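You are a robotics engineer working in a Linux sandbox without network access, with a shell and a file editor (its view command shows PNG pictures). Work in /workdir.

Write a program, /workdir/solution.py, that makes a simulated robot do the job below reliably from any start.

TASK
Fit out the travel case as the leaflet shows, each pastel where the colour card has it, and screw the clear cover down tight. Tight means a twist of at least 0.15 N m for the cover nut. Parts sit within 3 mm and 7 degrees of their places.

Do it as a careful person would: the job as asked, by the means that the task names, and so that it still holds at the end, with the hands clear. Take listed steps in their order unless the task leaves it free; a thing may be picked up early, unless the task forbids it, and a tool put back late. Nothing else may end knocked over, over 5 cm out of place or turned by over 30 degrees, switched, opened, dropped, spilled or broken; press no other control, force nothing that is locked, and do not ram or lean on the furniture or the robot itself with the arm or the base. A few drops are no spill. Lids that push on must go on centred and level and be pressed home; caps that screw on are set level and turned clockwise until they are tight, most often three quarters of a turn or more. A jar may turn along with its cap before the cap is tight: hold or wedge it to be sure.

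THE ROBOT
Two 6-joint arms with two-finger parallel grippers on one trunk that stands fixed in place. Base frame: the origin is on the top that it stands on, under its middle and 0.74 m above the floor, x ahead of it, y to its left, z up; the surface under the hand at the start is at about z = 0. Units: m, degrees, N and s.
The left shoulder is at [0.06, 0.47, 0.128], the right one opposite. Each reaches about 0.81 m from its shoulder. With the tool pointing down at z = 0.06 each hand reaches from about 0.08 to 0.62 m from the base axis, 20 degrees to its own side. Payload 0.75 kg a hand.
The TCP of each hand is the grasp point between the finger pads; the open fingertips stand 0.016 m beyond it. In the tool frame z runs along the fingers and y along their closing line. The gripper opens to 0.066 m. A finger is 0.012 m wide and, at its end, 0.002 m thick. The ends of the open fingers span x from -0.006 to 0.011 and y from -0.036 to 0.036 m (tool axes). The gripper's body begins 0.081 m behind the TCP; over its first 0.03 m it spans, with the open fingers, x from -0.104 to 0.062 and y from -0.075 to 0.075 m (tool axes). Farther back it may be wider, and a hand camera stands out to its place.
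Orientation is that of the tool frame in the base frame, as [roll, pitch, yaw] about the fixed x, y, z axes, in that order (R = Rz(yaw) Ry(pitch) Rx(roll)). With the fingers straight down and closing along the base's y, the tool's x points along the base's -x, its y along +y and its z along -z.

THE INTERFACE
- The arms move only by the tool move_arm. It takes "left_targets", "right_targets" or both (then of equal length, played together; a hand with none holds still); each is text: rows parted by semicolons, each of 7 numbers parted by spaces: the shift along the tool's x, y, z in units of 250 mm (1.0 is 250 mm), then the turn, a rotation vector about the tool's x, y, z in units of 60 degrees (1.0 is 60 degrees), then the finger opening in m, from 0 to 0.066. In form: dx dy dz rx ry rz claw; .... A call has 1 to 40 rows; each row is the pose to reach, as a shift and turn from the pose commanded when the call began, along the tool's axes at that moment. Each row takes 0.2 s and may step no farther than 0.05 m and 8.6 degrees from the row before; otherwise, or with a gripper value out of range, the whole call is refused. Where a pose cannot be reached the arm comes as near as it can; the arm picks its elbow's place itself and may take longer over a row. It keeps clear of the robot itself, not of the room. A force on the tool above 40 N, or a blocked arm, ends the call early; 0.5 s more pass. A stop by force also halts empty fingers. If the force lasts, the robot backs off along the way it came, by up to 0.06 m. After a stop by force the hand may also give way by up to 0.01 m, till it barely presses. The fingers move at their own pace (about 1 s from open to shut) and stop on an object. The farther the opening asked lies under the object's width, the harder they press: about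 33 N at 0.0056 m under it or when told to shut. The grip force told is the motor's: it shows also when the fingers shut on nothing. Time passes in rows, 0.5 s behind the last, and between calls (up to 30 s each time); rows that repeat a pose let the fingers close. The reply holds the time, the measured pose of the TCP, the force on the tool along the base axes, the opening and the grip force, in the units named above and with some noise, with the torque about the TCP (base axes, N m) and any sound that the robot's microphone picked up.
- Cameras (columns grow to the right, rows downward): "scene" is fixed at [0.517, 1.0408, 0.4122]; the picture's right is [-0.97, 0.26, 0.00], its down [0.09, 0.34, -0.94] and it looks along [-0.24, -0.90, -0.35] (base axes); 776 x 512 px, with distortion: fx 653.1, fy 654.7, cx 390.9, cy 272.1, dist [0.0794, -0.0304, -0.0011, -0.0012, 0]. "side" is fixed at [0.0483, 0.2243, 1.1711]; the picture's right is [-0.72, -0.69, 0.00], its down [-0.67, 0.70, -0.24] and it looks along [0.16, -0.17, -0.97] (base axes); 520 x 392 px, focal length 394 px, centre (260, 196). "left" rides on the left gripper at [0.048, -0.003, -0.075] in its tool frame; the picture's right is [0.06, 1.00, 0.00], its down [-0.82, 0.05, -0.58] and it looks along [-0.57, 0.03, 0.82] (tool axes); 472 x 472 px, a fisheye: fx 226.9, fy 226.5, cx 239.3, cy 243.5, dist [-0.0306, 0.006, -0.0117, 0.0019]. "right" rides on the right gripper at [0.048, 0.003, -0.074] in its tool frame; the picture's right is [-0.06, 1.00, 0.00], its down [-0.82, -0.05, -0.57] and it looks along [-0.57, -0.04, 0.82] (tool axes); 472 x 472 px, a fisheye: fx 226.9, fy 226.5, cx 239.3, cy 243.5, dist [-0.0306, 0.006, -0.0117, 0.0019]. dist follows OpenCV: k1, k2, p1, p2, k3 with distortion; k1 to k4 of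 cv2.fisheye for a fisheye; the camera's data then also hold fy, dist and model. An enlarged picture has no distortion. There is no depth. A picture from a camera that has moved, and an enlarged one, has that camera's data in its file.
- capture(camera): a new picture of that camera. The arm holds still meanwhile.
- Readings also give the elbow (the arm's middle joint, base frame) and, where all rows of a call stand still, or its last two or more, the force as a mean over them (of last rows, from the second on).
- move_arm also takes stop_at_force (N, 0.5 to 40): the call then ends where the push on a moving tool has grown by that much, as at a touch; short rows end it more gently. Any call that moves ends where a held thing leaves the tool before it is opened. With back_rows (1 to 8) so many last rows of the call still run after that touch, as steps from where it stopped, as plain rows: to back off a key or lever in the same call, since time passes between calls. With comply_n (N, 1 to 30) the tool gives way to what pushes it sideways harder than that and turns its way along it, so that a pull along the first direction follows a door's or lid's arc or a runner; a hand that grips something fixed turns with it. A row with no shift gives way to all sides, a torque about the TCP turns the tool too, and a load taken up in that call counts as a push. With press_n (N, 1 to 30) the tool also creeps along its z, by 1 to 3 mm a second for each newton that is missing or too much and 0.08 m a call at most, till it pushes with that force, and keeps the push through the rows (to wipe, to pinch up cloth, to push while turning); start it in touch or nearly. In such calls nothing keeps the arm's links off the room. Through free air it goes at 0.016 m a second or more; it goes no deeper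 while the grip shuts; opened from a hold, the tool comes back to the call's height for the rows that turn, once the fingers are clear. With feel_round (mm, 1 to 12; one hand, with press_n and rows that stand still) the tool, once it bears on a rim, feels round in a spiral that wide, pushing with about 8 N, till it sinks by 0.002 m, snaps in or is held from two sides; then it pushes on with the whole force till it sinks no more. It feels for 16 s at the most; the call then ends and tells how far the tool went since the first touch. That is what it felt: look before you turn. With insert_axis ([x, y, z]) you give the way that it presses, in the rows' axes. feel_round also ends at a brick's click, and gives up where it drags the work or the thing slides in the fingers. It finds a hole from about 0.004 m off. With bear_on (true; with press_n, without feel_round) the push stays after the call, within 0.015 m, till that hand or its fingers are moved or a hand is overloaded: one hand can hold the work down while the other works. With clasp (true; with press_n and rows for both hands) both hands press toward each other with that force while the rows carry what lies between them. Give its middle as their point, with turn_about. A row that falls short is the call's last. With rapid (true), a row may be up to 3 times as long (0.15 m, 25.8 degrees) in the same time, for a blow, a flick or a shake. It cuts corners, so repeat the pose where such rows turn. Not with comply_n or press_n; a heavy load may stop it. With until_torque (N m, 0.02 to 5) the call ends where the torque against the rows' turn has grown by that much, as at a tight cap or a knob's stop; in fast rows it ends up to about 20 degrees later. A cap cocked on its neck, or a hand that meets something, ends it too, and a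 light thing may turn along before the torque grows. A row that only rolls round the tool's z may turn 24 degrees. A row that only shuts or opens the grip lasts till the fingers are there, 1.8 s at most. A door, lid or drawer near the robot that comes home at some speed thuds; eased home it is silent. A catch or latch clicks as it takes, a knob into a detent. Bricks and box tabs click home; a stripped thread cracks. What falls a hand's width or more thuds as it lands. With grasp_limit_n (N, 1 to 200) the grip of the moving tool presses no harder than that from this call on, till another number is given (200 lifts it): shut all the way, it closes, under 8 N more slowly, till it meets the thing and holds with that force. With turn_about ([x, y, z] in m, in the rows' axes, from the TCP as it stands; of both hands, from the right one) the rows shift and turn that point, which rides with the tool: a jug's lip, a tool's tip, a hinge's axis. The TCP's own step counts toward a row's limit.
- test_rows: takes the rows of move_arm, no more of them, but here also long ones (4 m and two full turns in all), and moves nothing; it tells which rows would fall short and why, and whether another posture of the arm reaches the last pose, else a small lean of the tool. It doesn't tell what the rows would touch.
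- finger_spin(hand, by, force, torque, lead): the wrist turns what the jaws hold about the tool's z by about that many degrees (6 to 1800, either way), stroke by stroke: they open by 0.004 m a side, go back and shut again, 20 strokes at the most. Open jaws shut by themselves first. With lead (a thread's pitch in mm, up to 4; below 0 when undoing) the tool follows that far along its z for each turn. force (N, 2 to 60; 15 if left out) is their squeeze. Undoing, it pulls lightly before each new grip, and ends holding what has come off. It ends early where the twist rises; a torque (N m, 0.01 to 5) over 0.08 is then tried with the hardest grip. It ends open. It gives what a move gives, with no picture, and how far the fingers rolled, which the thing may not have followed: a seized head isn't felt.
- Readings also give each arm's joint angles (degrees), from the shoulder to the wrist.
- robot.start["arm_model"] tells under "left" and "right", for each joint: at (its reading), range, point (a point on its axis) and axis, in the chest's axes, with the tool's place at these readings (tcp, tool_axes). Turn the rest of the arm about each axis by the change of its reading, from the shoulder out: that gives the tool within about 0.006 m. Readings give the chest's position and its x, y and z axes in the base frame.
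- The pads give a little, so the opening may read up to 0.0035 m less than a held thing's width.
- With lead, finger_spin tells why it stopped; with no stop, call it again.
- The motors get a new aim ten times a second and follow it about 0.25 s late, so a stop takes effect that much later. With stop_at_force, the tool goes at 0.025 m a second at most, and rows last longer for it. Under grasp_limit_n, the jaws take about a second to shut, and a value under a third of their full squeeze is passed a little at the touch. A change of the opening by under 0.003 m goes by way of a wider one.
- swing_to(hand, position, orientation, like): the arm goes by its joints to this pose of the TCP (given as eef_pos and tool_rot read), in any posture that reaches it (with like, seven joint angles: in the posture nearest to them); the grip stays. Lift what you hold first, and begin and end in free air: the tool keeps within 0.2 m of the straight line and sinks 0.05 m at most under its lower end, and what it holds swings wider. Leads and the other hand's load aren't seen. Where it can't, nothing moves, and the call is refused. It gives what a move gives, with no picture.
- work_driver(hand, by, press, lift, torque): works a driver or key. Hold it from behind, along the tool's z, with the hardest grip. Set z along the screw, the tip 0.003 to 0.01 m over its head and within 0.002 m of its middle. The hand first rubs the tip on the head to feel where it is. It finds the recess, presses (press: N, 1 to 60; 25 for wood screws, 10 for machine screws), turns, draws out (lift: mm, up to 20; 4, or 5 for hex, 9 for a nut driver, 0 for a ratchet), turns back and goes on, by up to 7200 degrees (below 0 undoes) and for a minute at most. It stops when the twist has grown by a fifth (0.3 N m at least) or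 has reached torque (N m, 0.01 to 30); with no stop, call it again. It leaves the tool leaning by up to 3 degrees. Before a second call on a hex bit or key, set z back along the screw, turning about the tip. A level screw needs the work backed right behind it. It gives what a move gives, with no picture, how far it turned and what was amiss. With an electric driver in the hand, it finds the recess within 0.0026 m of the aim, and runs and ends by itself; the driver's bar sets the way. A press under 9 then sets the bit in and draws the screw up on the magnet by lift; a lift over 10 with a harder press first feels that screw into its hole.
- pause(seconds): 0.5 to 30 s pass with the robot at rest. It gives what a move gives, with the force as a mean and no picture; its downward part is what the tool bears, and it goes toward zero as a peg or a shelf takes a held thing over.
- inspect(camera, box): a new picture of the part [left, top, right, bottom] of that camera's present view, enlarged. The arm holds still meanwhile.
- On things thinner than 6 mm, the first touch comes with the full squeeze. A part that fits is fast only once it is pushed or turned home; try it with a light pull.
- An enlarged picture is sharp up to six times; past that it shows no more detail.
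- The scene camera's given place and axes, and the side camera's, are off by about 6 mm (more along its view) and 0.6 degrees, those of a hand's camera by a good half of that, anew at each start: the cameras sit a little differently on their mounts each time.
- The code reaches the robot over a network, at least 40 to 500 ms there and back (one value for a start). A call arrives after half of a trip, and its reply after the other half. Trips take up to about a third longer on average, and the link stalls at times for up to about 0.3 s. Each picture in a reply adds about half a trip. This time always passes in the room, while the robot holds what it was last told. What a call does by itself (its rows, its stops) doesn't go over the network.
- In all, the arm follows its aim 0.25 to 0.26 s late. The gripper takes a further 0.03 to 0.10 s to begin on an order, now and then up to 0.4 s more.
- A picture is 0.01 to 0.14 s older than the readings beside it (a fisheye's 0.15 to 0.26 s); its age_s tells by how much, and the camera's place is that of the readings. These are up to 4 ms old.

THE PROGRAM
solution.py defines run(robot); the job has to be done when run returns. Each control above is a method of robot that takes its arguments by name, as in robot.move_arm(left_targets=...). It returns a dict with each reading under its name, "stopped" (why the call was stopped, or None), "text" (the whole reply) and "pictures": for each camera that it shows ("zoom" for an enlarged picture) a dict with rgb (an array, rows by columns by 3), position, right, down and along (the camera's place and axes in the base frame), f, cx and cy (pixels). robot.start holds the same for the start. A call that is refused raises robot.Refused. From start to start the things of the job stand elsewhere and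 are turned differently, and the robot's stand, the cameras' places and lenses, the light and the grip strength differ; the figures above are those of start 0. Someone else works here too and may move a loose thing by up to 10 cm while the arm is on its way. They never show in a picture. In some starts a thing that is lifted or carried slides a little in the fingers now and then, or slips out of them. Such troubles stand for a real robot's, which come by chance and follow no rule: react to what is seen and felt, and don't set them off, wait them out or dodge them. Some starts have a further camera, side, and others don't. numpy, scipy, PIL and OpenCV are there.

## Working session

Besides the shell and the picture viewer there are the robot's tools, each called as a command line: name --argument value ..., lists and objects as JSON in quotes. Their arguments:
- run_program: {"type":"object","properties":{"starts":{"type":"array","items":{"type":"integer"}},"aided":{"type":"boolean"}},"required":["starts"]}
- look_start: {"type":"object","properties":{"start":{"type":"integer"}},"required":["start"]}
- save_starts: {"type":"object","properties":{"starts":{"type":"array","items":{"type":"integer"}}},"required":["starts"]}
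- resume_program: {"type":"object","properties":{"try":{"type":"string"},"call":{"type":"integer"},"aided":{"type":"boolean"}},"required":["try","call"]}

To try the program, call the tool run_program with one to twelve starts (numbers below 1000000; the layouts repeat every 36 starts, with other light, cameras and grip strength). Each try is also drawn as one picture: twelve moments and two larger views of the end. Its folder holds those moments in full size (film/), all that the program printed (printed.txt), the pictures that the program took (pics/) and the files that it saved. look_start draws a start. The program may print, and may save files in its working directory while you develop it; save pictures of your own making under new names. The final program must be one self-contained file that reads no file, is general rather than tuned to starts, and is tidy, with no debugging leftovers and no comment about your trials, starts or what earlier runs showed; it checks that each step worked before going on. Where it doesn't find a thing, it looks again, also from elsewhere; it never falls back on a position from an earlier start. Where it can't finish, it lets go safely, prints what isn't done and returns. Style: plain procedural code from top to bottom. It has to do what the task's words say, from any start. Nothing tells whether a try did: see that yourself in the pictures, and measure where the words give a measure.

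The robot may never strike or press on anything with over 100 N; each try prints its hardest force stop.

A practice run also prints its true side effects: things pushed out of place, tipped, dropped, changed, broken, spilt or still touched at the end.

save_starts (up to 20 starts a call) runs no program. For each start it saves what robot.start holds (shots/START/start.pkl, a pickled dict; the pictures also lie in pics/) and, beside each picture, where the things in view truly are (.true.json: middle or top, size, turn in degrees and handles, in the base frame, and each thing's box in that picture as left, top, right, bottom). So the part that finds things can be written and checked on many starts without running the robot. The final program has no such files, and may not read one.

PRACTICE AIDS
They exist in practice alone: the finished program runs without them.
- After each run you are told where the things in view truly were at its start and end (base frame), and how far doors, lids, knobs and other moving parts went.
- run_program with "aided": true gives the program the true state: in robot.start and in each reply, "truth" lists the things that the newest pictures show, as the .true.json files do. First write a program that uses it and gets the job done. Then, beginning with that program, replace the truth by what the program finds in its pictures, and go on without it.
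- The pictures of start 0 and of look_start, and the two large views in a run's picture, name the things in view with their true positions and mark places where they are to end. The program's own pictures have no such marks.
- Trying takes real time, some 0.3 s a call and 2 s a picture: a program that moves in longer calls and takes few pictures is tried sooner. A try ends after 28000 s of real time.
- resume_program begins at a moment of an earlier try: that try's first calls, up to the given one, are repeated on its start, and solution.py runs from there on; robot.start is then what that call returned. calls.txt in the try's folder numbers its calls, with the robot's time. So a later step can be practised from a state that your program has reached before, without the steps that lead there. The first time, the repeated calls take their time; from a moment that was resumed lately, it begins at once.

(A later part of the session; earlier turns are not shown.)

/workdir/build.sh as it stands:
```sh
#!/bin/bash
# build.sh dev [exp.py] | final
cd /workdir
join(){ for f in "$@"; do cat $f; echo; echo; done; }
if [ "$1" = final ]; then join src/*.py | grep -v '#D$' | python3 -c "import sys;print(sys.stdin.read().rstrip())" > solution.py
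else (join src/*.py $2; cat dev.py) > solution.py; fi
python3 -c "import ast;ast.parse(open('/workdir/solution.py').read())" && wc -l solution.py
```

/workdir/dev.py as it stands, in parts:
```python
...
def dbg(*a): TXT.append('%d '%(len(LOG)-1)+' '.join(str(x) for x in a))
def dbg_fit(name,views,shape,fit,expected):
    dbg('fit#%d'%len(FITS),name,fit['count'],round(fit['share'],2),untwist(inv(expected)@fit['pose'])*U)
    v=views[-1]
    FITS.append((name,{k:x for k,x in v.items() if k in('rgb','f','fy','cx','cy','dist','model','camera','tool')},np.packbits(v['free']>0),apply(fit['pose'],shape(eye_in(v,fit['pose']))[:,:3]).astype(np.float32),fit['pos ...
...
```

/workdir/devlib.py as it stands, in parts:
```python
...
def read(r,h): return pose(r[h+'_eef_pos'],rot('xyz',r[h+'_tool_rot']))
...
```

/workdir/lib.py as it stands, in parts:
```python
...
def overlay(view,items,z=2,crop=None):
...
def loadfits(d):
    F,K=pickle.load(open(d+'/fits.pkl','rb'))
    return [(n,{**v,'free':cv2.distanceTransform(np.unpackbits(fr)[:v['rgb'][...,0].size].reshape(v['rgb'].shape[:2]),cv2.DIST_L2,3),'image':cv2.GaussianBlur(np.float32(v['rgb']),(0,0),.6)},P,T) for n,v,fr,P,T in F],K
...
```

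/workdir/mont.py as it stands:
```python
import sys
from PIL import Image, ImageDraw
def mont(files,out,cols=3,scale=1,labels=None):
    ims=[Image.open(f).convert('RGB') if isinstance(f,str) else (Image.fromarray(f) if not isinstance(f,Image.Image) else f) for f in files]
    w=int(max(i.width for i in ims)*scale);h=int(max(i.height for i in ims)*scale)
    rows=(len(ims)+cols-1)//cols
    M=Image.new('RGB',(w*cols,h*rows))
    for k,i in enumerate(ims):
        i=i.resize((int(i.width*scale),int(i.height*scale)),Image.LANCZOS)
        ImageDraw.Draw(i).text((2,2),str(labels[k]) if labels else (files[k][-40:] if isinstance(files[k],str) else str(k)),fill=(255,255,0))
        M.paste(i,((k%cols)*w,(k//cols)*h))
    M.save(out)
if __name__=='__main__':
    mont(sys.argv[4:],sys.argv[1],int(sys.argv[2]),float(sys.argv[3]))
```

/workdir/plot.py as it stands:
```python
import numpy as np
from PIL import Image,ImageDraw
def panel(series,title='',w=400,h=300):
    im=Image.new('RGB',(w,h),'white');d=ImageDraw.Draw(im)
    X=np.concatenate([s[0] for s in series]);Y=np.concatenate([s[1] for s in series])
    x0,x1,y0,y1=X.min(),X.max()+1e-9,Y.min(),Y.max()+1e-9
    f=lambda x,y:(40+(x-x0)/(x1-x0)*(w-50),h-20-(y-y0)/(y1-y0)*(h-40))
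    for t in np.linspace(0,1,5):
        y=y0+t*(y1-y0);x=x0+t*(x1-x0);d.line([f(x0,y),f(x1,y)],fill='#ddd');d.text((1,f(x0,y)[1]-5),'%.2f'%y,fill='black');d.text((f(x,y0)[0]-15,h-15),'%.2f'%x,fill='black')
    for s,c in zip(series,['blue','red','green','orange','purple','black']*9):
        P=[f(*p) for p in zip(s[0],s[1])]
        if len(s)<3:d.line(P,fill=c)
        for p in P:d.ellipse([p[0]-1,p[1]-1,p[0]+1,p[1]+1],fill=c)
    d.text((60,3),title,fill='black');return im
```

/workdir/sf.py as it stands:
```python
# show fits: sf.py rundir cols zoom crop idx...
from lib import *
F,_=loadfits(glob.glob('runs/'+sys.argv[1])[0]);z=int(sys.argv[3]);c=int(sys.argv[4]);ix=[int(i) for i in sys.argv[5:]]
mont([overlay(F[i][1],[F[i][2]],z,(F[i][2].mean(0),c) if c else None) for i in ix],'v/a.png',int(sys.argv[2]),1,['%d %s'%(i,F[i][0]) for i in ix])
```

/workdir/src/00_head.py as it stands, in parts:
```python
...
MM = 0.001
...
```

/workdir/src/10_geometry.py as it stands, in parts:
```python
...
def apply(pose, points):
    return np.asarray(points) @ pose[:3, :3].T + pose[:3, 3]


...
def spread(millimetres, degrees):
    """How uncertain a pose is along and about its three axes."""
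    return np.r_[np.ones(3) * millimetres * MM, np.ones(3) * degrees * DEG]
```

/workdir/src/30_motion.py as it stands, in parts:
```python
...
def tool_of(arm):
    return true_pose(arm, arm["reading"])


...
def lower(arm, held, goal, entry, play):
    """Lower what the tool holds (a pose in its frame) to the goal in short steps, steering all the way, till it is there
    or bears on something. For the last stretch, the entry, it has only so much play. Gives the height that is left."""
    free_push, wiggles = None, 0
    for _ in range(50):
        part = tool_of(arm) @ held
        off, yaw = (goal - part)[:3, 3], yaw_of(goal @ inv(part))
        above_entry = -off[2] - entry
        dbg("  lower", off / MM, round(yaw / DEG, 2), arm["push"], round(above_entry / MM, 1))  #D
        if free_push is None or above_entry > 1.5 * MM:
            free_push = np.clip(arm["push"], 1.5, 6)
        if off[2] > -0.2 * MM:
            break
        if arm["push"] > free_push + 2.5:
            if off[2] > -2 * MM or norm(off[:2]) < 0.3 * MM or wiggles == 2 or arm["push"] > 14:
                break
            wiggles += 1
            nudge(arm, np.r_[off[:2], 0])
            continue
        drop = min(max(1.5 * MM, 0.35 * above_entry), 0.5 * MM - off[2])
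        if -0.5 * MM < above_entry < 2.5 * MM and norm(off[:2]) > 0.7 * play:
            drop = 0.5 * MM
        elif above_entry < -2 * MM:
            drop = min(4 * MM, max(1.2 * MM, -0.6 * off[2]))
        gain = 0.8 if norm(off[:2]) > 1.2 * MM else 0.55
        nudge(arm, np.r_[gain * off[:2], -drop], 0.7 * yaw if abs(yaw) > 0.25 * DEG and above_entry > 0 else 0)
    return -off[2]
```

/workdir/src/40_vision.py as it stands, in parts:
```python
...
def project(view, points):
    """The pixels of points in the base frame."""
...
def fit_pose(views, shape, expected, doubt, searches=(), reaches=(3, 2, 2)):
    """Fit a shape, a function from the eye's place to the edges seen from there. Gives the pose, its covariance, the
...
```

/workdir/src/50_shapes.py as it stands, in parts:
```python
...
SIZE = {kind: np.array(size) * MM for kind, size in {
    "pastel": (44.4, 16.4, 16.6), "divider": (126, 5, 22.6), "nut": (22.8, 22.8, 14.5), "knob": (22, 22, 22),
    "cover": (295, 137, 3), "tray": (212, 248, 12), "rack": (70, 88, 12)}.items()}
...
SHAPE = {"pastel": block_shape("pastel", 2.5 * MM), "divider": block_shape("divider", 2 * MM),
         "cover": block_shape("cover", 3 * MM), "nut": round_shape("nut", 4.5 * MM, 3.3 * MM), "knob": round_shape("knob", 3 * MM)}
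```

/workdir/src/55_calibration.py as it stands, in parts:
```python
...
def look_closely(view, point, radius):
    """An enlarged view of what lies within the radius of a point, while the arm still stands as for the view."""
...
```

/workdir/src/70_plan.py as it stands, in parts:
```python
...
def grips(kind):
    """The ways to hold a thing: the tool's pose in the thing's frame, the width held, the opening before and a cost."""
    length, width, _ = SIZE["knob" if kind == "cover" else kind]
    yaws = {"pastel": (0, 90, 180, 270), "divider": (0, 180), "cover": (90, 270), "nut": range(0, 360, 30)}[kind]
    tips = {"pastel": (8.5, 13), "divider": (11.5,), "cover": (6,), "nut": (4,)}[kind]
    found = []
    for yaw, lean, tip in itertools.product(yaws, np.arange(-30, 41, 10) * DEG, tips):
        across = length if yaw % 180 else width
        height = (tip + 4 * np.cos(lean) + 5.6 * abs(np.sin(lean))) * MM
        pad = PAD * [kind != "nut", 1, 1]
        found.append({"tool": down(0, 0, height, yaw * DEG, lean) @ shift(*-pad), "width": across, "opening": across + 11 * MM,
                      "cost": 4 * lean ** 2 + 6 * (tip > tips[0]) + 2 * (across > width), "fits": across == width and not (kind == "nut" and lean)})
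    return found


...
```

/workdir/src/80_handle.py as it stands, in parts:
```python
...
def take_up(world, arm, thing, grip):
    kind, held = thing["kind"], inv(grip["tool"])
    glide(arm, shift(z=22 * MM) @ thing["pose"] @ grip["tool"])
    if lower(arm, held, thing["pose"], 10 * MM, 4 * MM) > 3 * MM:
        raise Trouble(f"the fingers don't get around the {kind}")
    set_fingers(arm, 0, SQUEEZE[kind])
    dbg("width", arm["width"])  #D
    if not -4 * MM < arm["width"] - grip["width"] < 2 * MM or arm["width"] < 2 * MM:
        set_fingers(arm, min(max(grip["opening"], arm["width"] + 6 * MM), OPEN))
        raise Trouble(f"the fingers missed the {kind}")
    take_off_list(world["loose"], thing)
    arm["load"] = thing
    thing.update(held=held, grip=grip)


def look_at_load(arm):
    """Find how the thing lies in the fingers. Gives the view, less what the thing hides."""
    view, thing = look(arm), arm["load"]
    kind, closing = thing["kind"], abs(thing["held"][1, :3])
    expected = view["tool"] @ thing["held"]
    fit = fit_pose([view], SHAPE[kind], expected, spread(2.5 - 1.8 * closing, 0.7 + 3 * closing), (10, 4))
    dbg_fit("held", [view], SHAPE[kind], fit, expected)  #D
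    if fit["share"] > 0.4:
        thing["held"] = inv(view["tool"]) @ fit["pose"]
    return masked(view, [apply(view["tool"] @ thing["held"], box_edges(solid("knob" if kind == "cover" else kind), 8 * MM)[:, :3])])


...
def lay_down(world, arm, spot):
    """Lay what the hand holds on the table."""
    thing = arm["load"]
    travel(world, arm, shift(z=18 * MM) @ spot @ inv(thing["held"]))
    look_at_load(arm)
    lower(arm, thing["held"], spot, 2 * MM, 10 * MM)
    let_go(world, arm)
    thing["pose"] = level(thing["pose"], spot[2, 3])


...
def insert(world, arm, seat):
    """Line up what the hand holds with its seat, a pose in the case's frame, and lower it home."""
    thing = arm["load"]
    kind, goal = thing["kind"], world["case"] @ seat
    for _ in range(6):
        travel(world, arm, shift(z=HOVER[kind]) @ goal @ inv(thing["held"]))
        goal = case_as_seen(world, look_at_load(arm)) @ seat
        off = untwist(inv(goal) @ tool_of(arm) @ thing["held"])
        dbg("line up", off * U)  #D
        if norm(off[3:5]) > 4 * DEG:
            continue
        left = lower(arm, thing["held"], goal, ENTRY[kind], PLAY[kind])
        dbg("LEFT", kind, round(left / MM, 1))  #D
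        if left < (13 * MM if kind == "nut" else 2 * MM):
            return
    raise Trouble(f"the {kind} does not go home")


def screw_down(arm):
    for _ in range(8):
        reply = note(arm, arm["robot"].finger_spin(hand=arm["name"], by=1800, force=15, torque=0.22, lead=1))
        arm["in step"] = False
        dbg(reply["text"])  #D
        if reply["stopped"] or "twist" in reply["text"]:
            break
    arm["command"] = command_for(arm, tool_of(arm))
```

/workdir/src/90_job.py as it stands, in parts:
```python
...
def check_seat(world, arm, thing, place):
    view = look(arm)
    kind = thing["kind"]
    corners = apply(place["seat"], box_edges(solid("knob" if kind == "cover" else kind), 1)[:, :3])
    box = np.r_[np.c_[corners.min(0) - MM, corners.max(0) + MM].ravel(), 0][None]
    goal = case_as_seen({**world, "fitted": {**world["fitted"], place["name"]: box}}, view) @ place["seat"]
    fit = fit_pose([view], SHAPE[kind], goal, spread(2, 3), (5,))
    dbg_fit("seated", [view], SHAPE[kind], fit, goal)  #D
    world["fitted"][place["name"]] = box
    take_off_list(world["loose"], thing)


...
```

```bash
cd /workdir; cat > sd.sh <<'E'
#!/bin/bash
# sd.sh run from to
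awk -v a=$2 -v b=$3 '$1+0>=a && $1+0<=b' /workdir/runs/$1/dbg.txt | tr -s ' ' | cut -c1-170
E
chmod +x sd.sh; ./sd.sh 017_start4 206 291; ./sd.sh 017_start0 353 405
```

```text
206 PLAN pastel 1 of bay 1 0.6 inf
208 travel left gap 34 0 24
210 fit#36 pastel 71 0.94 [-0.96 -0.6 0.22 -0.01 0.02 -0.48]
210 evidence 1.24 [0.92 0.26 0.31]
211 lower [ 1.54 0.64 -23.74] -0.5 1.75 13.7
212 lower [ -1.96 -0.76 -19.04] -0.08 1.96 9.0
213 lower [ -1.92 -0.31 -15.13] -0.18 1.66 5.1
214 lower [ -0.78 0.32 -12.94] -0.17 1.33 2.9
215 lower [ -0.66 0.76 -12.14] -0.16 1.98 2.1
216 lower [ 0.55 0.15 -9.33] -0.16 1.83 -0.7
217 lower [ 0.55 -0.56 -7.93] -0.15 1.78 -2.1
218 lower [ 0.17 0.28 -4.93] -0.14 1.85 -5.1
219 lower [ 0.38 -0.29 -2.34] -0.12 2.37 -7.7
220 lower [ 0.37 -0.88 -0.53] -0.12 1.82 -9.5
221 lower [0.11 0.54 0.31] -0.04 0.24 -10.3
222 width 0.0161
223 travel left gap 33 0 12
225 fit#37 held 52 0.75 [ 1.44 0.01 -0.38 0.04 1.92 0.06]
225 fit#38 case 460 0.83 [-0.07 1.06 0.09 -0.26 -0.28 0.04]
225 line up [ 0.38 1.19 24.39 0.51 1.5 0.06]
225 lower [ 1.31 -0.51 -24.38] -0.06 2.03 18.4
226 lower [ 0.68 0.47 -18.26] -0.03 2.14 12.3
227 lower [ 0.13 0.76 -13.56] -0.02 1.8 7.6
228 lower [ -0.16 0.16 -10.96] -0.01 1.99 5.0
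229 lower [-0.15 -0.21 -8.96] 0.0 1.87 3.0
230 lower [ 0.06 -0.2 -7.85] 0.01 2.01 1.9
231 lower [ 0.58 -0.23 -6.36] 0.01 1.78 0.4
232 lower [ 0.31 0.09 -4.76] -0.08 1.66 -1.2
233 lower [ 0.15 -0.03 -3.54] 0.02 1.99 -2.5
234 lower [-0.6 0.66 -2.16] 0.03 3.86 -3.8
235 lower [-0.52 1.12 -1.37] 0.04 4.53 -4.6
235 LEFT pastel 1.4
239 fit#39 case 610 0.84 [-0.47 0.84 0.09 -0.31 -0.44 0.02]
239 fit#40 seated 71 0.86 [-0.57 -0.56 1.63 1.19 -0.08 -0.03]
239 PLAN pastel 2 of bay 1 inf 0.8
241 travel right gap 59 0 14
243 fit#41 pastel 71 0.93 [ 0.36 0.77 -0.46 0.02 -0.01 0.58]
243 evidence 1.23 [1.07 0.64 0.33]
244 lower [ -0.89 1.41 -22.83] 0.29 1.98 12.8
245 lower [ 0.49 1.55 -16.5 ] 0.09 0.89 6.5
246 lower [ -1.13 -0.5 -16.62] 0.23 0.3 6.6
247 lower [ 0.11 0.2 -14.14] 0.04 0.58 4.1
248 lower [ 0.55 -0.22 -12.22] -0.07 0.75 2.2
249 lower [ 0.33 -0.59 -10.89] -0.2 1.19 0.9
250 lower [ 0.08 -0.12 -9.38] -0.21 1.46 -0.6
251 lower [ 0.28 0.35 -6.88] -0.32 1.94 -3.1
252 lower [-0.04 0.04 -2.49] -0.39 1.69 -7.5
253 lower [ 0.11 0.28 -1.41] -0.27 1.27 -8.6
254 lower [-0.4 -0.14 -0.88] -0.08 1.77 -9.1
255 lower [-0.7 -0.28 -0.38] -0.0 1.93 -9.6
256 lower [-0.91 -0.47 1.22] 0.0 2.07 -11.2
257 width 0.0161
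258 travel right gap 28 0 14
260 fit#42 held 49 0.9 [-0.22 -0.04 1.9 0.09 1. 0.09]
260 lower [ -0.07 -0.39 -19.74] 0.28 1.64 17.7
261 lower [ 0.69 -0.42 -14.29] -0.15 1.76 12.3
262 lower [ -2.23 0.81 -10.69] -0.42 1.7 8.7
263 lower [-0.92 0.61 -7.29] -0.13 1.68 5.3
264 lower [-0.64 0.65 -4.9 ] -0.13 1.84 2.9
265 lower [-0.72 0.03 -2.38] 0.1 1.32 0.4
266 lower [-0.04 0.28 -1.37] 0.11 2.11 -0.6
267 lower [-0.21 -0.5 -1.24] 0.13 3.76 -0.8
268 lower [-0.23 -0.99 -1.22] 0.14 5.19 -0.8
270 PLAN pastel 2 of bay 1 0.6 inf
272 travel left gap 35 0 24
274 fit#43 pastel 71 0.96 [-0.68 -0.24 0.16 -0.02 0.01 -0.1 ]
274 evidence 1.26 [1.06 0.63 0.32]
275 lower [ 0.11 0.7 -23.21] -0.17 1.63 13.2
276 lower [ 0.4 -0.97 -18.6 ] 0.15 1.79 8.6
277 lower [ -1.71 -0.42 -15.9 ] 0.16 1.79 5.9
278 lower [ -1.7 -0.37 -13.5 ] 0.16 2.17 3.5
279 lower [ -0.59 0.02 -11.7 ] 0.17 1.92 1.7
280 lower [ -0.49 -0.24 -10.51] 0.18 1.9 0.5
281 lower [ 0.46 -0.25 -8.69] 0.18 1.61 -1.3
282 lower [ 0.34 0.3 -8.4 ] 0.19 1.66 -1.6
283 lower [ 0.16 0.94 -6.81] 0.19 2.22 -3.2
284 lower [ 0.09 1.27 -2.71] 0.21 1.9 -7.3
285 lower [ 0.17 -0.42 -0.3 ] 0.12 1.44 -9.7
286 lower [-0.02 0.02 -0.01] 0.22 1.49 -10.0
287 width 0.0161
288 STOPPED stopped in row 6 (left hand): the held thing left the tool; the commanded pose is now the measured one
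288 TROUBLE stopped in row 6 (left hand): the held thing left the tool; the commanded pose is now the measured one
291 real time 344 cpu 28
353 fit#51 case 619 0.74 [-0.47 1.17 0.4 -0.04 -0.3 -0.1 ]
353 fit#52 seated 71 0.87 [-0.77 -0.19 1.09 1.27 0.34 0.11]
353 PLAN pastel 1 of bay 2 3.0 0.6
355 travel right gap 62 0 16
357 fit#53 pastel 50 1.0 [-0.07 0.43 0.01 -0. 0. -0.68]
357 evidence 1.3 [0.24 0.42 1.02]
358 lower [ 0.62 -0.37 -21.29] -0.1 2.25 11.3
359 lower [ -0.17 -0.64 -17.84] -0.47 2.27 7.8
360 lower [ -0.97 0.32 -14.79] 0.05 2.03 4.8
361 lower [ 0.17 -0.34 -12.6 ] 0.53 2.07 2.6
362 lower [ -0.02 -0.82 -11.82] -0.07 1.61 1.8
363 lower [ -0.32 0.81 -10.55] -0.08 2.05 0.5
364 lower [ 0.73 1.39 -8.74] 0.01 0.09 -1.3
365 lower [ 0.67 0.13 -6.95] -0.1 0.57 -3.1
366 lower [-0.9 -0.99 -2.61] -0.58 1.87 -7.4
367 lower [-0.08 -0.29 -1.09] -0.4 2.29 -8.9
368 lower [-0.07 0.47 -0.05] -0.51 1.92 -9.9
369 width 0.016
370 travel right gap 21 0 30
372 fit#54 held 30 0.66 [ 0.93 0.06 3.43 -0.01 1.09 0.09]
372 fit#55 case 436 0.85 [-0.29 0.9 0.16 0.08 -0.26 0.12]
372 line up [ 3.87 2.16 32.04 -0.32 0.92 -0.11]
372 lower [ -1.98 3.93 -32.04] 0.1 1.89 26.0
373 lower [ -0.68 1.27 -21.63] 0.01 -0.63 15.6
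374 lower [ -1.93 -0.54 -18.27] 0.24 1.8 12.3
375 lower [ 0.6 0.31 -12.28] 0.16 1.21 6.3
376 lower [ 0.82 0.16 -9.08] -0.45 1.66 3.1
377 lower [-0.8 0.22 -7.54] 0.29 -0.56 1.5
378 lower [-0.92 0.03 -6.86] 0.03 0.92 0.9
379 lower [-0.82 0.03 -6.86] 0.03 0.18 0.9
380 lower [ 0.26 -0. -3.48] -0.0 1.65 -2.5
381 lower [ 0.15 -0.14 -3.48] -0.21 1.64 -2.5
382 lower [-0.41 -0.33 -3.07] -0.55 6.93 -2.9
383 lower [-0.47 -0.34 -3.08] -0.4 4.66 -2.9
384 lower [-0.59 -0.34 -3.18] -0.3 2.35 -2.8
385 lower [-0.5 -0.4 -3.2] -0.26 3.8 -2.8
386 lower [-0.49 -0.38 -3.13] -0.05 4.18 -2.9
386 LEFT pastel 3.1
387 travel right gap 1000 0 1
389 fit#56 held 30 0.67 [-1.87 0.34 1.96 -0.09 0.2 0.13]
389 fit#57 case 404 0.89 [-1.19 -1.26 0.34 0.15 -0.11 0.12]
389 line up [-4.73 1.08 30.69 0.11 0.2 0.25]
389 lower [ -1.07 -4.64 -30.7 ] -0.25 2.1 24.7
390 lower [ -1.13 0.54 -19.05] -0.15 0.24 13.1
391 lower [ 0.53 -0.78 -15.48] -0.15 0.39 9.5
392 lower [ 0.43 0.73 -9.39] -0.31 0.15 3.4
393 lower [-0.23 -0.34 -9.71] -0.38 0.88 3.7
394 lower [-0.5 0.11 -7.03] 0.35 0.72 1.0
395 lower [ 0.8 0.01 -6.43] -0.2 0.39 0.4
396 lower [-0.09 -0.4 -5.24] -0.93 1.55 -0.8
397 lower [-0.24 -0.69 -5.25] -0.95 2.85 -0.8
398 lower [-0.46 -1.63 -4.76] -0.77 5.74 -1.2
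399 lower [ 0.15 -0.25 -4.73] -0.9 2.03 -1.3
400 lower [ 0.15 -0.31 -4.74] -0.81 3.29 -1.3
401 lower [-0.05 -0.41 -4.66] -0.68 4.75 -1.3
402 lower [ 0.39 0.48 -4.74] -0.82 1.33 -1.3
403 lower [ 0.38 0.38 -4.74] -0.82 2.32 -1.3
404 lower [-0.15 -0.65 -4.65] -0.86 3.68 -1.4
405 lower [-0.22 -0.95 -4.66] -0.78 4.83 -1.3
405 LEFT pastel 4.7
```

```bash
cd /workdir; grep -E "held|seated" runs/017_start0/dbg.txt | tr -s ' '| head -20; python3 sf.py 017_start0 4 2 380 17 21 33 35 54 56 55 52
```

```text
66 fit#18 held 97 0.88 [-0. 0.05 0.68 -0.02 -0.12 0.08]
85 fit#21 seated 130 1.0 [-0.26 0.19 1.27 -0.23 1.61 -0.09]
104 fit#23 held 99 0.87 [-0.68 0.04 2.79 -0.01 0.38 0.15]
126 fit#26 seated 215 1.0 [-0.33 0.78 1.02 1.41 0.86 0.18]
145 fit#28 held 116 0.97 [ 1.12 -0.01 2.39 -0.14 -0.23 0.01]
165 fit#31 seated 125 0.95 [ 0.43 -0.65 3.14 -1.38 -1.79 -0.1 ]
185 fit#33 held 51 0.75 [ 0.89 0.09 0.96 -0.08 -8.1 0.21]
214 fit#35 held 50 0.84 [0.17 0.17 3.3 0.16 1.31 0.21]
229 fit#38 seated 71 0.89 [ 0.09 -0.69 1.41 -1.32 0.72 -1.69]
248 fit#40 held 51 0.8 [ 0.27 0.04 1.65 0.01 0.61 -0.33]
275 fit#42 held 49 0.84 [0.2 0.12 3.96 0.01 0.75 0.29]
289 fit#45 seated 71 0.87 [0.08 0.01 1.2 0.04 0.59 0.21]
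308 fit#47 held 56 0.82 [-0.09 -0.87 1.98 0.56 0.01 0.04]
336 fit#49 held 50 0.9 [0.97 0.14 1.86 0.19 0.57 0.11]
353 fit#52 seated 71 0.87 [-0.77 -0.19 1.09 1.27 0.34 0.11]
372 fit#54 held 30 0.66 [ 0.93 0.06 3.43 -0.01 1.09 0.09]
389 fit#56 held 30 0.67 [-1.87 0.34 1.96 -0.09 0.2 0.13]
408 fit#58 held 28 0.79 [-0.14 -0.22 -3.77 0.05 0.34 0.25]
429 fit#60 held 29 0.9 [-0.52 -0.15 2.49 0.02 -0.21 -0.03]
452 fit#62 held 29 0.83 [ 0.04 -0.15 -2.47 0.05 0.91 0.18]
```

View /workdir/v/a.png

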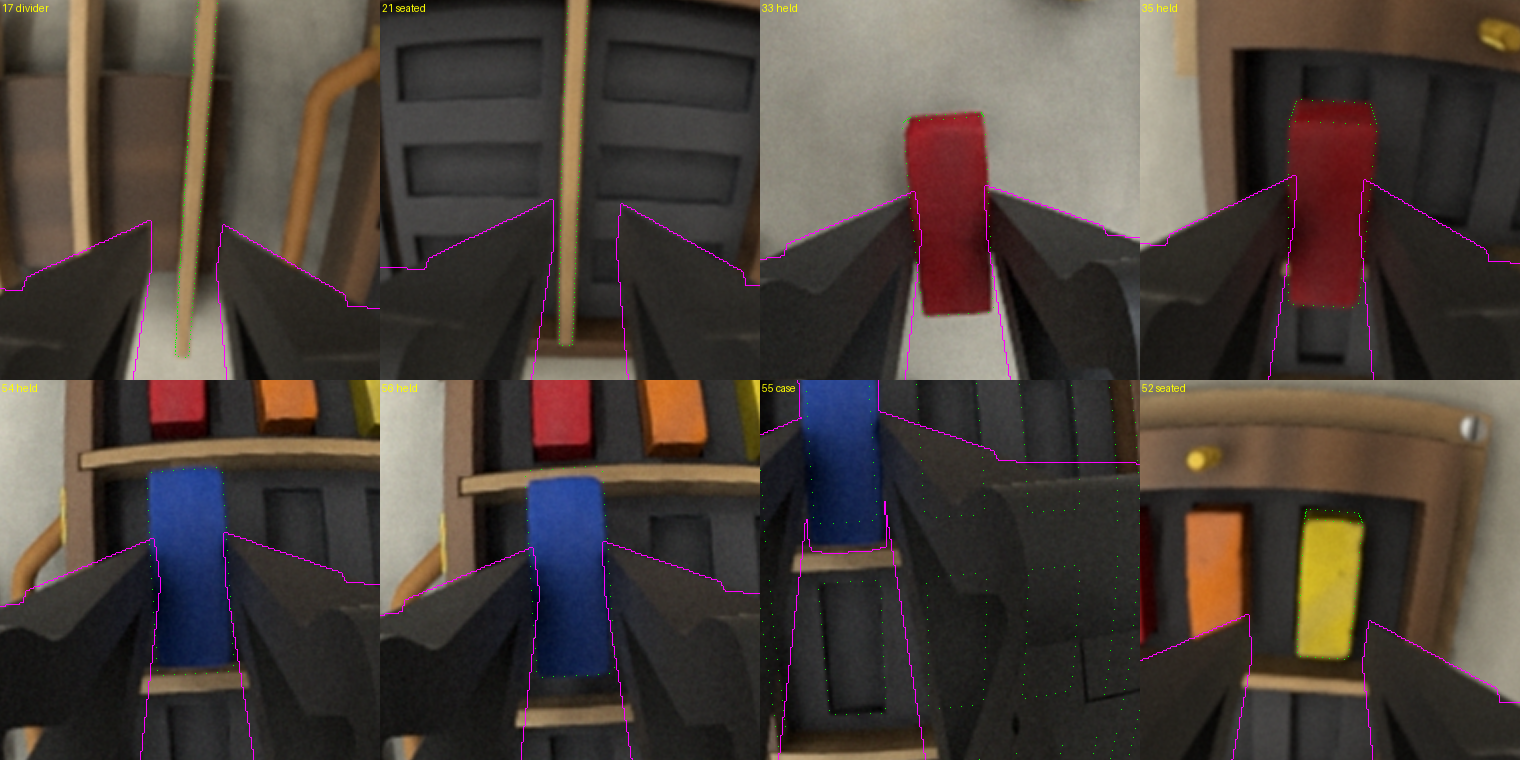

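```bash
cd /workdir; python3 - <<'E'
s=open('/workdir/src/80_handle.py').read()
s=s.replace('''    thing.update(held=held, grip=grip)''','''    held[[0, 2], 3] = (inv(tool_of(arm)) @ thing["pose"])[[0, 2], 3]
    thing.update(held=held, grip=grip)''')
s=s.replace('''    fit = fit_pose([view], SHAPE[kind], expected, spread(2.5 - 1.8 * closing, 0.7 + 3 * closing), (10, 4))
    dbg_fit("held", [view], SHAPE[kind], fit, expected)  #D
''','''    views = [view] * (kind in ("divider", "cover")) + [look_closely(view, apply(expected, SIZE[kind] * [0, 0, 0.7]), 0.5 * SIZE[kind][0] + 9 * MM)]
    fit = fit_pose(views, SHAPE[kind], expected, spread((1.5 - closing) * [1, 1, 0.4], 0.7 + 1.5 * closing), (16, 5))
    dbg_fit("held", views, SHAPE[kind], fit, expected)  #D
''')
s=s.replace('''        dbg(reply["text"])  #D
        if reply["stopped"] or "twist" in reply["text"]:
            break''','''        dbg(reply["text"])  #D
        if reply["stopped"] or "twist" in reply["text"] or _ > 3:
            break''')
open('/workdir/src/80_handle.py','w').write(s)
s=open('/workdir/src/90_job.py').read()
s=s.replace('''    fit = fit_pose([view], SHAPE[kind], goal, spread(2, 3), (5,))''','''    view = look_closely(view, apply(goal, SIZE[kind] * [0, 0, 0.7]), 0.5 * SIZE[kind][0] + 9 * MM)
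    fit = fit_pose([view], SHAPE[kind], goal, spread(2, 3), (16, 5))''')
open('/workdir/src/90_job.py','w').write(s)
s=open('/workdir/src/30_motion.py').read()
s=s.replace("drop = min(max(1.5 * MM, 0.35 * above_entry), 0.5 * MM - off[2])","drop = min(max(1.5 * MM, play, 0.4 * above_entry), 0.5 * MM - off[2])")
s=s.replace("if off[2] > -0.2 * MM:","if off[2] > -0.15 * play:")
open('/workdir/src/30_motion.py','w').write(s)
s=open('/workdir/src/70_plan.py').read()
s=s.replace('"cost": 4 * lean ** 2 +','"cost": (4 if lean > 0 else 16) * lean ** 2 +')
open('/workdir/src/70_plan.py','w').write(s)
s=open('/workdir/src/80_handle.py').read()
s=s.replace('spot, 2 * MM, 10 * MM)','spot, 2 * MM, 3 * MM)').replace('else 2 * MM):','else 3 * MM):')
open('/workdir/src/80_handle.py','w').write(s)
E
cat > exp.py <<'E'
_lp=list_places
def list_places():
    P=_lp();return [P[i] for i in (6,12,14,15,16,17)]
_ts0=take_stock
def take_stock(world,views):
    td=world['to do'];world['to do']=[p for p in _lp() if p['name'] not in world['fitted']];_ts0(world,views);world['to do']=td
E
./build.sh dev exp.py
```

```text
1302 solution.py
```

run_program --starts '[0,24,15]' --aided true

```text
start 0: the program ran to its end; ended at 492 s after 313 calls; force stops 0; side effects: case cover is still touched; picture: runs/018_start0/film.png
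truly, at the start (base frame, m): case divider middle [0.196, 0.1, 0.015], turned 0.0 degrees; case divider middle [0.23, 0.1, 0.015], turned 0.0 degrees; case divider middle [0.264, 0.1, 0.015], turned 0.0 degrees; yellow half stick middle [0.561, 0.019, 0.008], turned 74.0 degrees; orange half stick middle [0.168, -0.309, 0.008], turned -111.0 degrees; red half stick middle [0.49, -0.204, 0.008], turned -102.0 degrees; pink half stick middle [0.494, -0.292, 0.008], turned -10.0 degrees; purple half stick middle [0.143, 0.161, 0.008], turned 84.0 degrees; blue half stick middle [0.325, -0.266, 0.012], turned -77.0 degrees; teal half stick middle [0.496, -0.099, 0.008], turned -132.0 degrees; green half stick middle [0.397, -0.412, 0.008], turned 96.0 degrees; brown half stick middle [0.132, -0.104, 0.008], turned 31.0 degrees; white half stick middle [0.243, -0.042, 0.008], turned 173.0 degrees; grey half stick middle [0.397, -0.294, 0.012], turned 73.0 degrees; black half stick middle [0.182, -0.178, 0.008], turned 30.0 degrees; clear case cover middle [0.294, 0.458, 0.011], turned -86.0 degrees
truly, at the end (base frame, m): case divider middle [0.196, 0.1, 0.015], turned 0.0 degrees; case divider middle [0.23, 0.1, 0.015], turned 0.0 degrees; case divider middle [0.264, 0.1, 0.015], turned 0.0 degrees; yellow half stick middle [0.561, 0.019, 0.008], turned 74.0 degrees; orange half stick middle [0.168, -0.309, 0.008], turned -111.0 degrees; red half stick middle [0.49, -0.204, 0.008], turned -102.0 degrees; pink half stick middle [0.494, -0.292, 0.008], turned -10.0 degrees; purple half stick middle [0.143, 0.161, 0.008], turned 84.0 degrees; blue half stick middle [0.35, 0.133, 0.018], turned -90.0 degrees; teal half stick middle [0.496, -0.099, 0.008], turned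 -132.0 degrees; green half stick middle [0.397, -0.412, 0.008], turned 96.0 degrees; brown half stick middle [0.132, -0.104, 0.008], turned 31.0 degrees; white half stick middle [0.418, 0.001, 0.018], turned 90.0 degrees; grey half stick middle [0.397, -0.294, 0.012], turned 73.0 degrees; black half stick middle [0.35, 0.001, 0.018], turned 90.0 degrees; clear case cover middle [0.318, 0.452, 0.215], turned -88.0 degrees
Not done: the cover (the cover does not go home).

start 24: the program crashed; ended at 406 s after 232 calls; force stops 0; side effects: none; picture: runs/018_start24/film.png
truly, at the start (base frame, m): case divider middle [0.196, 0.1, 0.015], turned 0.0 degrees; case divider middle [0.23, 0.1, 0.015], turned 0.0 degrees; case divider middle [0.264, 0.1, 0.015], turned 0.0 degrees; yellow half stick middle [0.257, -0.302, 0.012], turned 79.0 degrees; orange half stick middle [0.297, -0.313, 0.012], turned -72.0 degrees; red half stick middle [0.496, -0.118, 0.008], turned 121.0 degrees; pink half stick middle [0.371, -0.395, 0.008], turned -180.0 degrees; purple half stick middle [0.394, -0.166, 0.012], turned -134.0 degrees; blue half stick middle [0.29, -0.41, 0.008], turned 8.0 degrees; teal half stick middle [0.49, -0.269, 0.008], turned 10.0 degrees; green half stick middle [0.067, -0.127, 0.008], turned 38.0 degrees; brown half stick middle [0.145, -0.09, 0.008], turned 94.0 degrees; white half stick middle [0.208, -0.225, 0.008], turned -12.0 degrees; grey half stick middle [0.472, -0.365, 0.008], turned -88.0 degrees; black half stick middle [0.359, -0.268, 0.012], turned 141.0 degrees; clear case cover middle [0.32, 0.465, 0.011], turned 36.0 degrees
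truly, at the end (base frame, m): case divider middle [0.196, 0.1, 0.015], turned 0.0 degrees; case divider middle [0.23, 0.1, 0.015], turned 0.0 degrees; case divider middle [0.263, 0.099, 0.016], turned 0.0 degrees; yellow half stick middle [0.257, -0.302, 0.012], turned 79.0 degrees; orange half stick middle [0.297, -0.313, 0.012], turned -72.0 degrees; red half stick middle [0.496, -0.118, 0.008], turned 121.0 degrees; pink half stick middle [0.371, -0.395, 0.008], turned -180.0 degrees; purple half stick middle [0.394, -0.166, 0.012], turned -134.0 degrees; blue half stick middle [0.311, 0.095, 0.041], turned 71.0 degrees; teal half stick middle [0.49, -0.269, 0.008], turned 10.0 degrees; green half stick middle [0.067, -0.127, 0.008], turned 38.0 degrees; brown half stick middle [0.145, -0.09, 0.008], turned 94.0 degrees; white half stick middle [0.321, -0.058, 0.039], turned 76.0 degrees; grey half stick middle [0.472, -0.365, 0.008], turned -88.0 degrees; black half stick middle [0.293, 0.049, 0.046], turned -113.0 degrees; clear case cover middle [0.299, 0.063, 0.065], turned 81.0 degrees
Not done: the cover (the cover does not go home).
Traceback (most recent call last):
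  File "solution.py", line 1298, in run
    try: _run(Spy(robot))
         ~~~~^^^^^^^^^^^^
  File "solution.py", line 1256, in run
    park(arm)
    ~~~~^^^^^
  File "solution.py", line 963, in park
    follow(arm, way_through(arm, [tool_of(arm), down(0.3, 0.25 * arm["side"], 0.2), resting_pose(arm)]))
    ~~~~~~^^^^^^^^^^^^^^^^^^^^^^^^^^^^^^^^^^^^^^^^^^^^^^^^^^^^^^^^^^^^^^^^^^^^^^^^^^^^^^^^^^^^^^^^^^^^^^
  File "solution.py", line 944, in follow
    send(arm, commands[1:] + commands[-1:] * 2)
    ~~~~^^^^^^^^^^^^^^^^^^^^^^^^^^^^^^^^^^^^^^^
  File "solution.py", line 175, in send
    raise Trouble(reply["stopped"])
<run_path>.Trouble: stopped in row 10 (left hand): the held thing left the tool; the commanded pose is now the measured one

start 15: the program ran to its end; ended at 622 s after 312 calls; force stops 0; side effects: none; picture: runs/018_start15/film.png
truly, at the start (base frame, m): case divider middle [0.196, 0.1, 0.015], turned 0.0 degrees; case divider middle [0.23, 0.1, 0.015], turned 0.0 degrees; case divider middle [0.264, 0.1, 0.015], turned 0.0 degrees; yellow half stick middle [0.109, -0.05, 0.008], turned 115.0 degrees; orange half stick middle [0.512, 0.084, 0.008], turned 96.0 degrees; red half stick middle [0.426, -0.3, 0.012], turned -93.0 degrees; pink half stick middle [0.501, -0.133, 0.008], turned -99.0 degrees; purple half stick middle [0.174, -0.177, 0.008], turned -106.0 degrees; blue half stick middle [0.174, -0.279, 0.008], turned 56.0 degrees; teal half stick middle [0.269, -0.103, 0.012], turned 179.0 degrees; green half stick middle [0.321, -0.43, 0.008], turned 6.0 degrees; brown half stick middle [0.19, -0.009, 0.008], turned 100.0 degrees; white half stick middle [0.517, -0.231, 0.008], turned 169.0 degrees; grey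 half stick middle [0.22, -0.381, 0.008], turned -1.0 degrees; black half stick middle [0.442, -0.373, 0.008], turned 70.0 degrees; clear case cover middle [0.37, 0.478, 0.011], turned 169.0 degrees
truly, at the end (base frame, m): case divider middle [0.196, 0.1, 0.015], turned 0.0 degrees; case divider middle [0.23, 0.1, 0.015], turned 0.0 degrees; case divider middle [0.264, 0.1, 0.015], turned 0.0 degrees; yellow half stick middle [0.109, -0.05, 0.008], turned 115.0 degrees; orange half stick middle [0.512, 0.084, 0.008], turned 96.0 degrees; red half stick middle [0.426, -0.3, 0.012], turned -93.0 degrees; pink half stick middle [0.501, -0.133, 0.008], turned -99.0 degrees; purple half stick middle [0.174, -0.177, 0.008], turned -106.0 degrees; blue half stick middle [0.34, 0.141, 0.025], turned 95.0 degrees; teal half stick middle [0.269, -0.103, 0.012], turned 179.0 degrees; green half stick middle [0.321, -0.43, 0.008], turned 6.0 degrees; brown half stick middle [0.19, -0.009, 0.008], turned 100.0 degrees; white half stick middle [0.418, 0.014, 0.02], turned -87.0 degrees; grey half stick middle [0.22, -0.381, 0.008], turned -1.0 degrees; black half stick middle [0.35, 0.011, 0.02], turned 94.0 degrees; clear case cover middle [0.376, 0.111, 0.047], turned 94.0 degrees
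```

```bash
cd /workdir; for d in runs/018*; do echo $d; grep -E "PLAN|LEFT|TROUBLE|STOP|Error|REFUSED|SOUND|real time|held|seated" $d/dbg.txt | cut -c1-130|tr -s ' ' | tr '\n' '|'; echo; done
```

```text
runs/018_start0
47 PLAN pastel 1 of bay 2 3.4 0.6|61 fit#17 held 56 0.55 [-0.45 0.14 0.51 -0.05 2.18 -0.34]|68 PLAN pastel 1 of bay 2 0.6 inf|85 fit#19 held 56 0.46 [-0.37 -0.19 0.92 0.01 0.73 0.17]|98 LEFT pastel 2.6|103 fit#22 seated 71 0.65 [-0.14 0.29 3.18 1.67 2.56 -0.32]|103 PLAN pastel 1 of bay 4 0.7 inf|121 fit#24 held 56 0.69 [-0.47 0.11 0.24 -0.04 -0.88 -0.43]|133 LEFT pastel 0.4|138 fit#27 seated 71 0.59 [ 0.34 0.11 1.22 -0. -0.29 -0.24]|138 PLAN pastel 3 of bay 4 1.4 inf|142 TROUBLE the pastel is not where it was|176 PLAN pastel 3 of bay 4 1.4 inf|190 fit#32 held 54 0.59 [ 0.26 -0.06 0.57 0.01 0.99 0.2 ]|202 LEFT pastel -0.3|207 fit#35 seated 71 0.38 [ 0.94 0.28 0.6 -0.24 -1.36 0.29]|207 PLAN the cover 0.2 inf|223 fit#37 held 194 0.74 [ 0.04 -4.23 1.78 -2.36 -0.14 -0.21]|237 LEFT cover 17.7|241 fit#39 held 203 0.68 [-0.04 -7.03 0.84 -1.73 0.28 0.19]|252 LEFT cover 18.5|256 fit#41 held 213 0.64 [ 0.05 -5.76 0.56 -1.32 -0.23 -0.15]|268 LEFT cover 19.0|272 fit#43 held 220 0.63 [-0. -4.81 0.69 -3.04 0.15 0.03]|282 LEFT cover 19.4|286 fit#45 held 225 0.62 [ 0.03 -3.87 0.55 -1.99 -0.11 0.01]|297 LEFT cover 19.9|301 fit#47 held 235 0.63 [ 0.01 -4.75 0.69 -2.88 0.11 0.31]|311 LEFT cover 20.2|311 TROUBLE the cover does not go home|313 real time 353 cpu 35|
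runs/018_start15
47 PLAN pastel 1 of bay 2 6.6 0.6|62 fit#18 held 56 0.59 [ 0.29 0.19 -0.55 -0.19 -0.78 -0.55]|71 PLAN pastel 1 of bay 2 0.6 inf|87 fit#20 held 57 0.57 [-0.37 0.02 0.48 0.32 0.34 -0.38]|97 LEFT pastel 1.1|102 fit#23 seated 71 0.56 [-0.77 -0.62 2.24 1.1 -3.18 0.13]|102 PLAN pastel 1 of bay 4 0.8 inf|118 fit#25 held 55 0.59 [ 0.45 0.15 -0.97 -0.09 -0.37 -0.4 ]|133 LEFT pastel 0.7|138 fit#28 seated 71 0.75 [ 0.74 -0.9 0.86 -0.92 0.56 0.42]|138 PLAN pastel 3 of bay 4 1.4 inf|155 fit#30 held 54 0.6 [-1.76 -0.26 -1.28 -0.15 1.21 -0.12]|165 LEFT pastel 0.0|170 fit#33 seated 71 0.48 [-0.98 -0.28 1.02 0.86 0.35 -0.57]|170 PLAN the cover 0.1 inf|187 fit#35 held 191 0.71 [-0.12 0.53 1.12 -0.23 0.59 0.55]|200 LEFT cover 8.9|204 fit#37 held 193 0.46 [-0.02 2.31 0.87 -3.94 0.69 -0.38]|215 LEFT cover 9.8|219 fit#39 held 200 0.67 [-0.04 -2.63 -0.53 0.74 -0.06 1.83]|233 LEFT cover 1.1|238 fit#42 seated 142 0.93 [-0.05 -0.32 -2.56 0.17 0.01 -0.04]|238 PLAN nut 1 0.3 inf|253 fit#44 held 64 0.61 [ 0.1 0.09 -0.31 0.49 0.15 0. ]|268 LEFT nut 6.6|269 STOPPED the grip shut on nothing|275 fit#47 seated 79 0.18 [ 1.21 1.05 -2.21 0.94 1.89 0.87]|275 PLAN nut 2 0.7 inf|291 fit#49 held 60 0.6 [-0.17 0.21 0.71 -0.34 0.07 0. ]|303 LEFT nut 3.9|304 STOPPED the arm has no room for the strokes|310 fit#52 seated 80 0.12 [-0.15 -1.18 0.87 1.32 -0.15 -0.01]|312 real time 433 cpu 29|
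runs/018_start24
47 PLAN pastel 1 of bay 2 6.0 0.6|61 fit#16 held 57 0.53 [-0.01 0.11 1.48 -0.18 -0.78 -0.43]|69 PLAN pastel 1 of bay 2 0.6 inf|86 fit#18 held 57 0.67 [ 0.49 0.06 1.35 0.25 0.61 -0.14]|96 LEFT pastel 1.1|101 fit#21 seated 71 0.56 [-0.19 0.21 1.69 0.47 -0.14 0.21]|101 PLAN pastel 1 of bay 4 0.8 inf|117 fit#23 held 56 0.62 [-0.35 -0.12 0.46 0.15 0.5 -0.05]|127 LEFT pastel 0.3|132 fit#26 seated 71 0.51 [ 0.52 -0.09 1.14 -0.08 0.62 0.21]|132 PLAN pastel 3 of bay 4 1.4 inf|148 fit#28 held 56 0.59 [ 0.49 -0.1 0.42 0.16 0.42 0.03]|157 LEFT pastel -0.3|162 fit#31 seated 71 0.52 [-0.08 0.32 1.76 0.18 -1.28 0.01]|162 PLAN the cover 0.1 inf|178 fit#33 held 198 0.44 [-0.17 3.23 2.18 -7.26 1.72 0.7 ]|182 fit#35 held 217 0.41 [-0.12 -1.61 1.74 -7.73 0.68 0.11]|186 fit#37 held 243 0.32 [-0. -2.65 2.37 -8.25 0.46 -0.99]|193 LEFT cover 21.4|197 fit#39 held 234 0.45 [ 0.03 -2.8 1.27 -6.59 1.47 -3.26]|201 fit#41 held 222 0.69 [ 0.02 -0.08 0.06 0.39 1.25 -2.78]|208 LEFT cover 23.5|212 fit#43 held 218 0.7 [ 0.09 -1.67 0.1 0.35 0.42 -2.35]|230 LEFT cover 7.5|230 TROUBLE the cover does not go home|232 STOPPED stopped in row 10 (left hand): the held thing left the tool; the commanded pose is now the measured one|232 SOUND heard thud|<run_path>.Trouble: stopped in row 10 (left hand): the held thing left the tool; the commanded pose is now the measured one|232 real time 292 cpu 27|
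```

```bash
cd /workdir; cat > sf.py <<'E'
# show fits: sf.py cols size run:idx,idx.. run:idx..   (idx may end in c for a crop)
from lib import *
I=[];L=[];S=int(sys.argv[2])
for a in sys.argv[3:]:
    r,ix=a.split(':');F,_=loadfits('runs/%s_start%s'%tuple(r.split('_')))
    for i in ix.split(','):
        n,v,P,T=F[int(i.rstrip('c'))];z=2 if len(v['rgb'])<S or i[-1]=='c' else 1
        im=overlay(v,[],z)
        for u in (project(v,P)+.5)*z: cv2.circle(im,(int(u[0]),int(u[1])),int(len(im)>1.3*S and i[-1]!='c'),(0,255,0),-1)
        if i[-1]=='c': c=(project(v,P.mean(0))+.5)*z;im=cv2.getRectSubPix(im,(S,S),(int(c[0])+.5,int(c[1])+.5))
        I.append(cv2.resize(im,(S,S),interpolation=cv2.INTER_AREA));L.append('%s %s %s %d'%(r,i,n,len(v['rgb'])))
mont(I,'v/a.png',int(sys.argv[1]),1,L)
E
python3 sf.py 4 380 018_0:19,22,24,27,37,38,47,48 018_24:33,34,38 018_15:36
```

```text
(no output)
```

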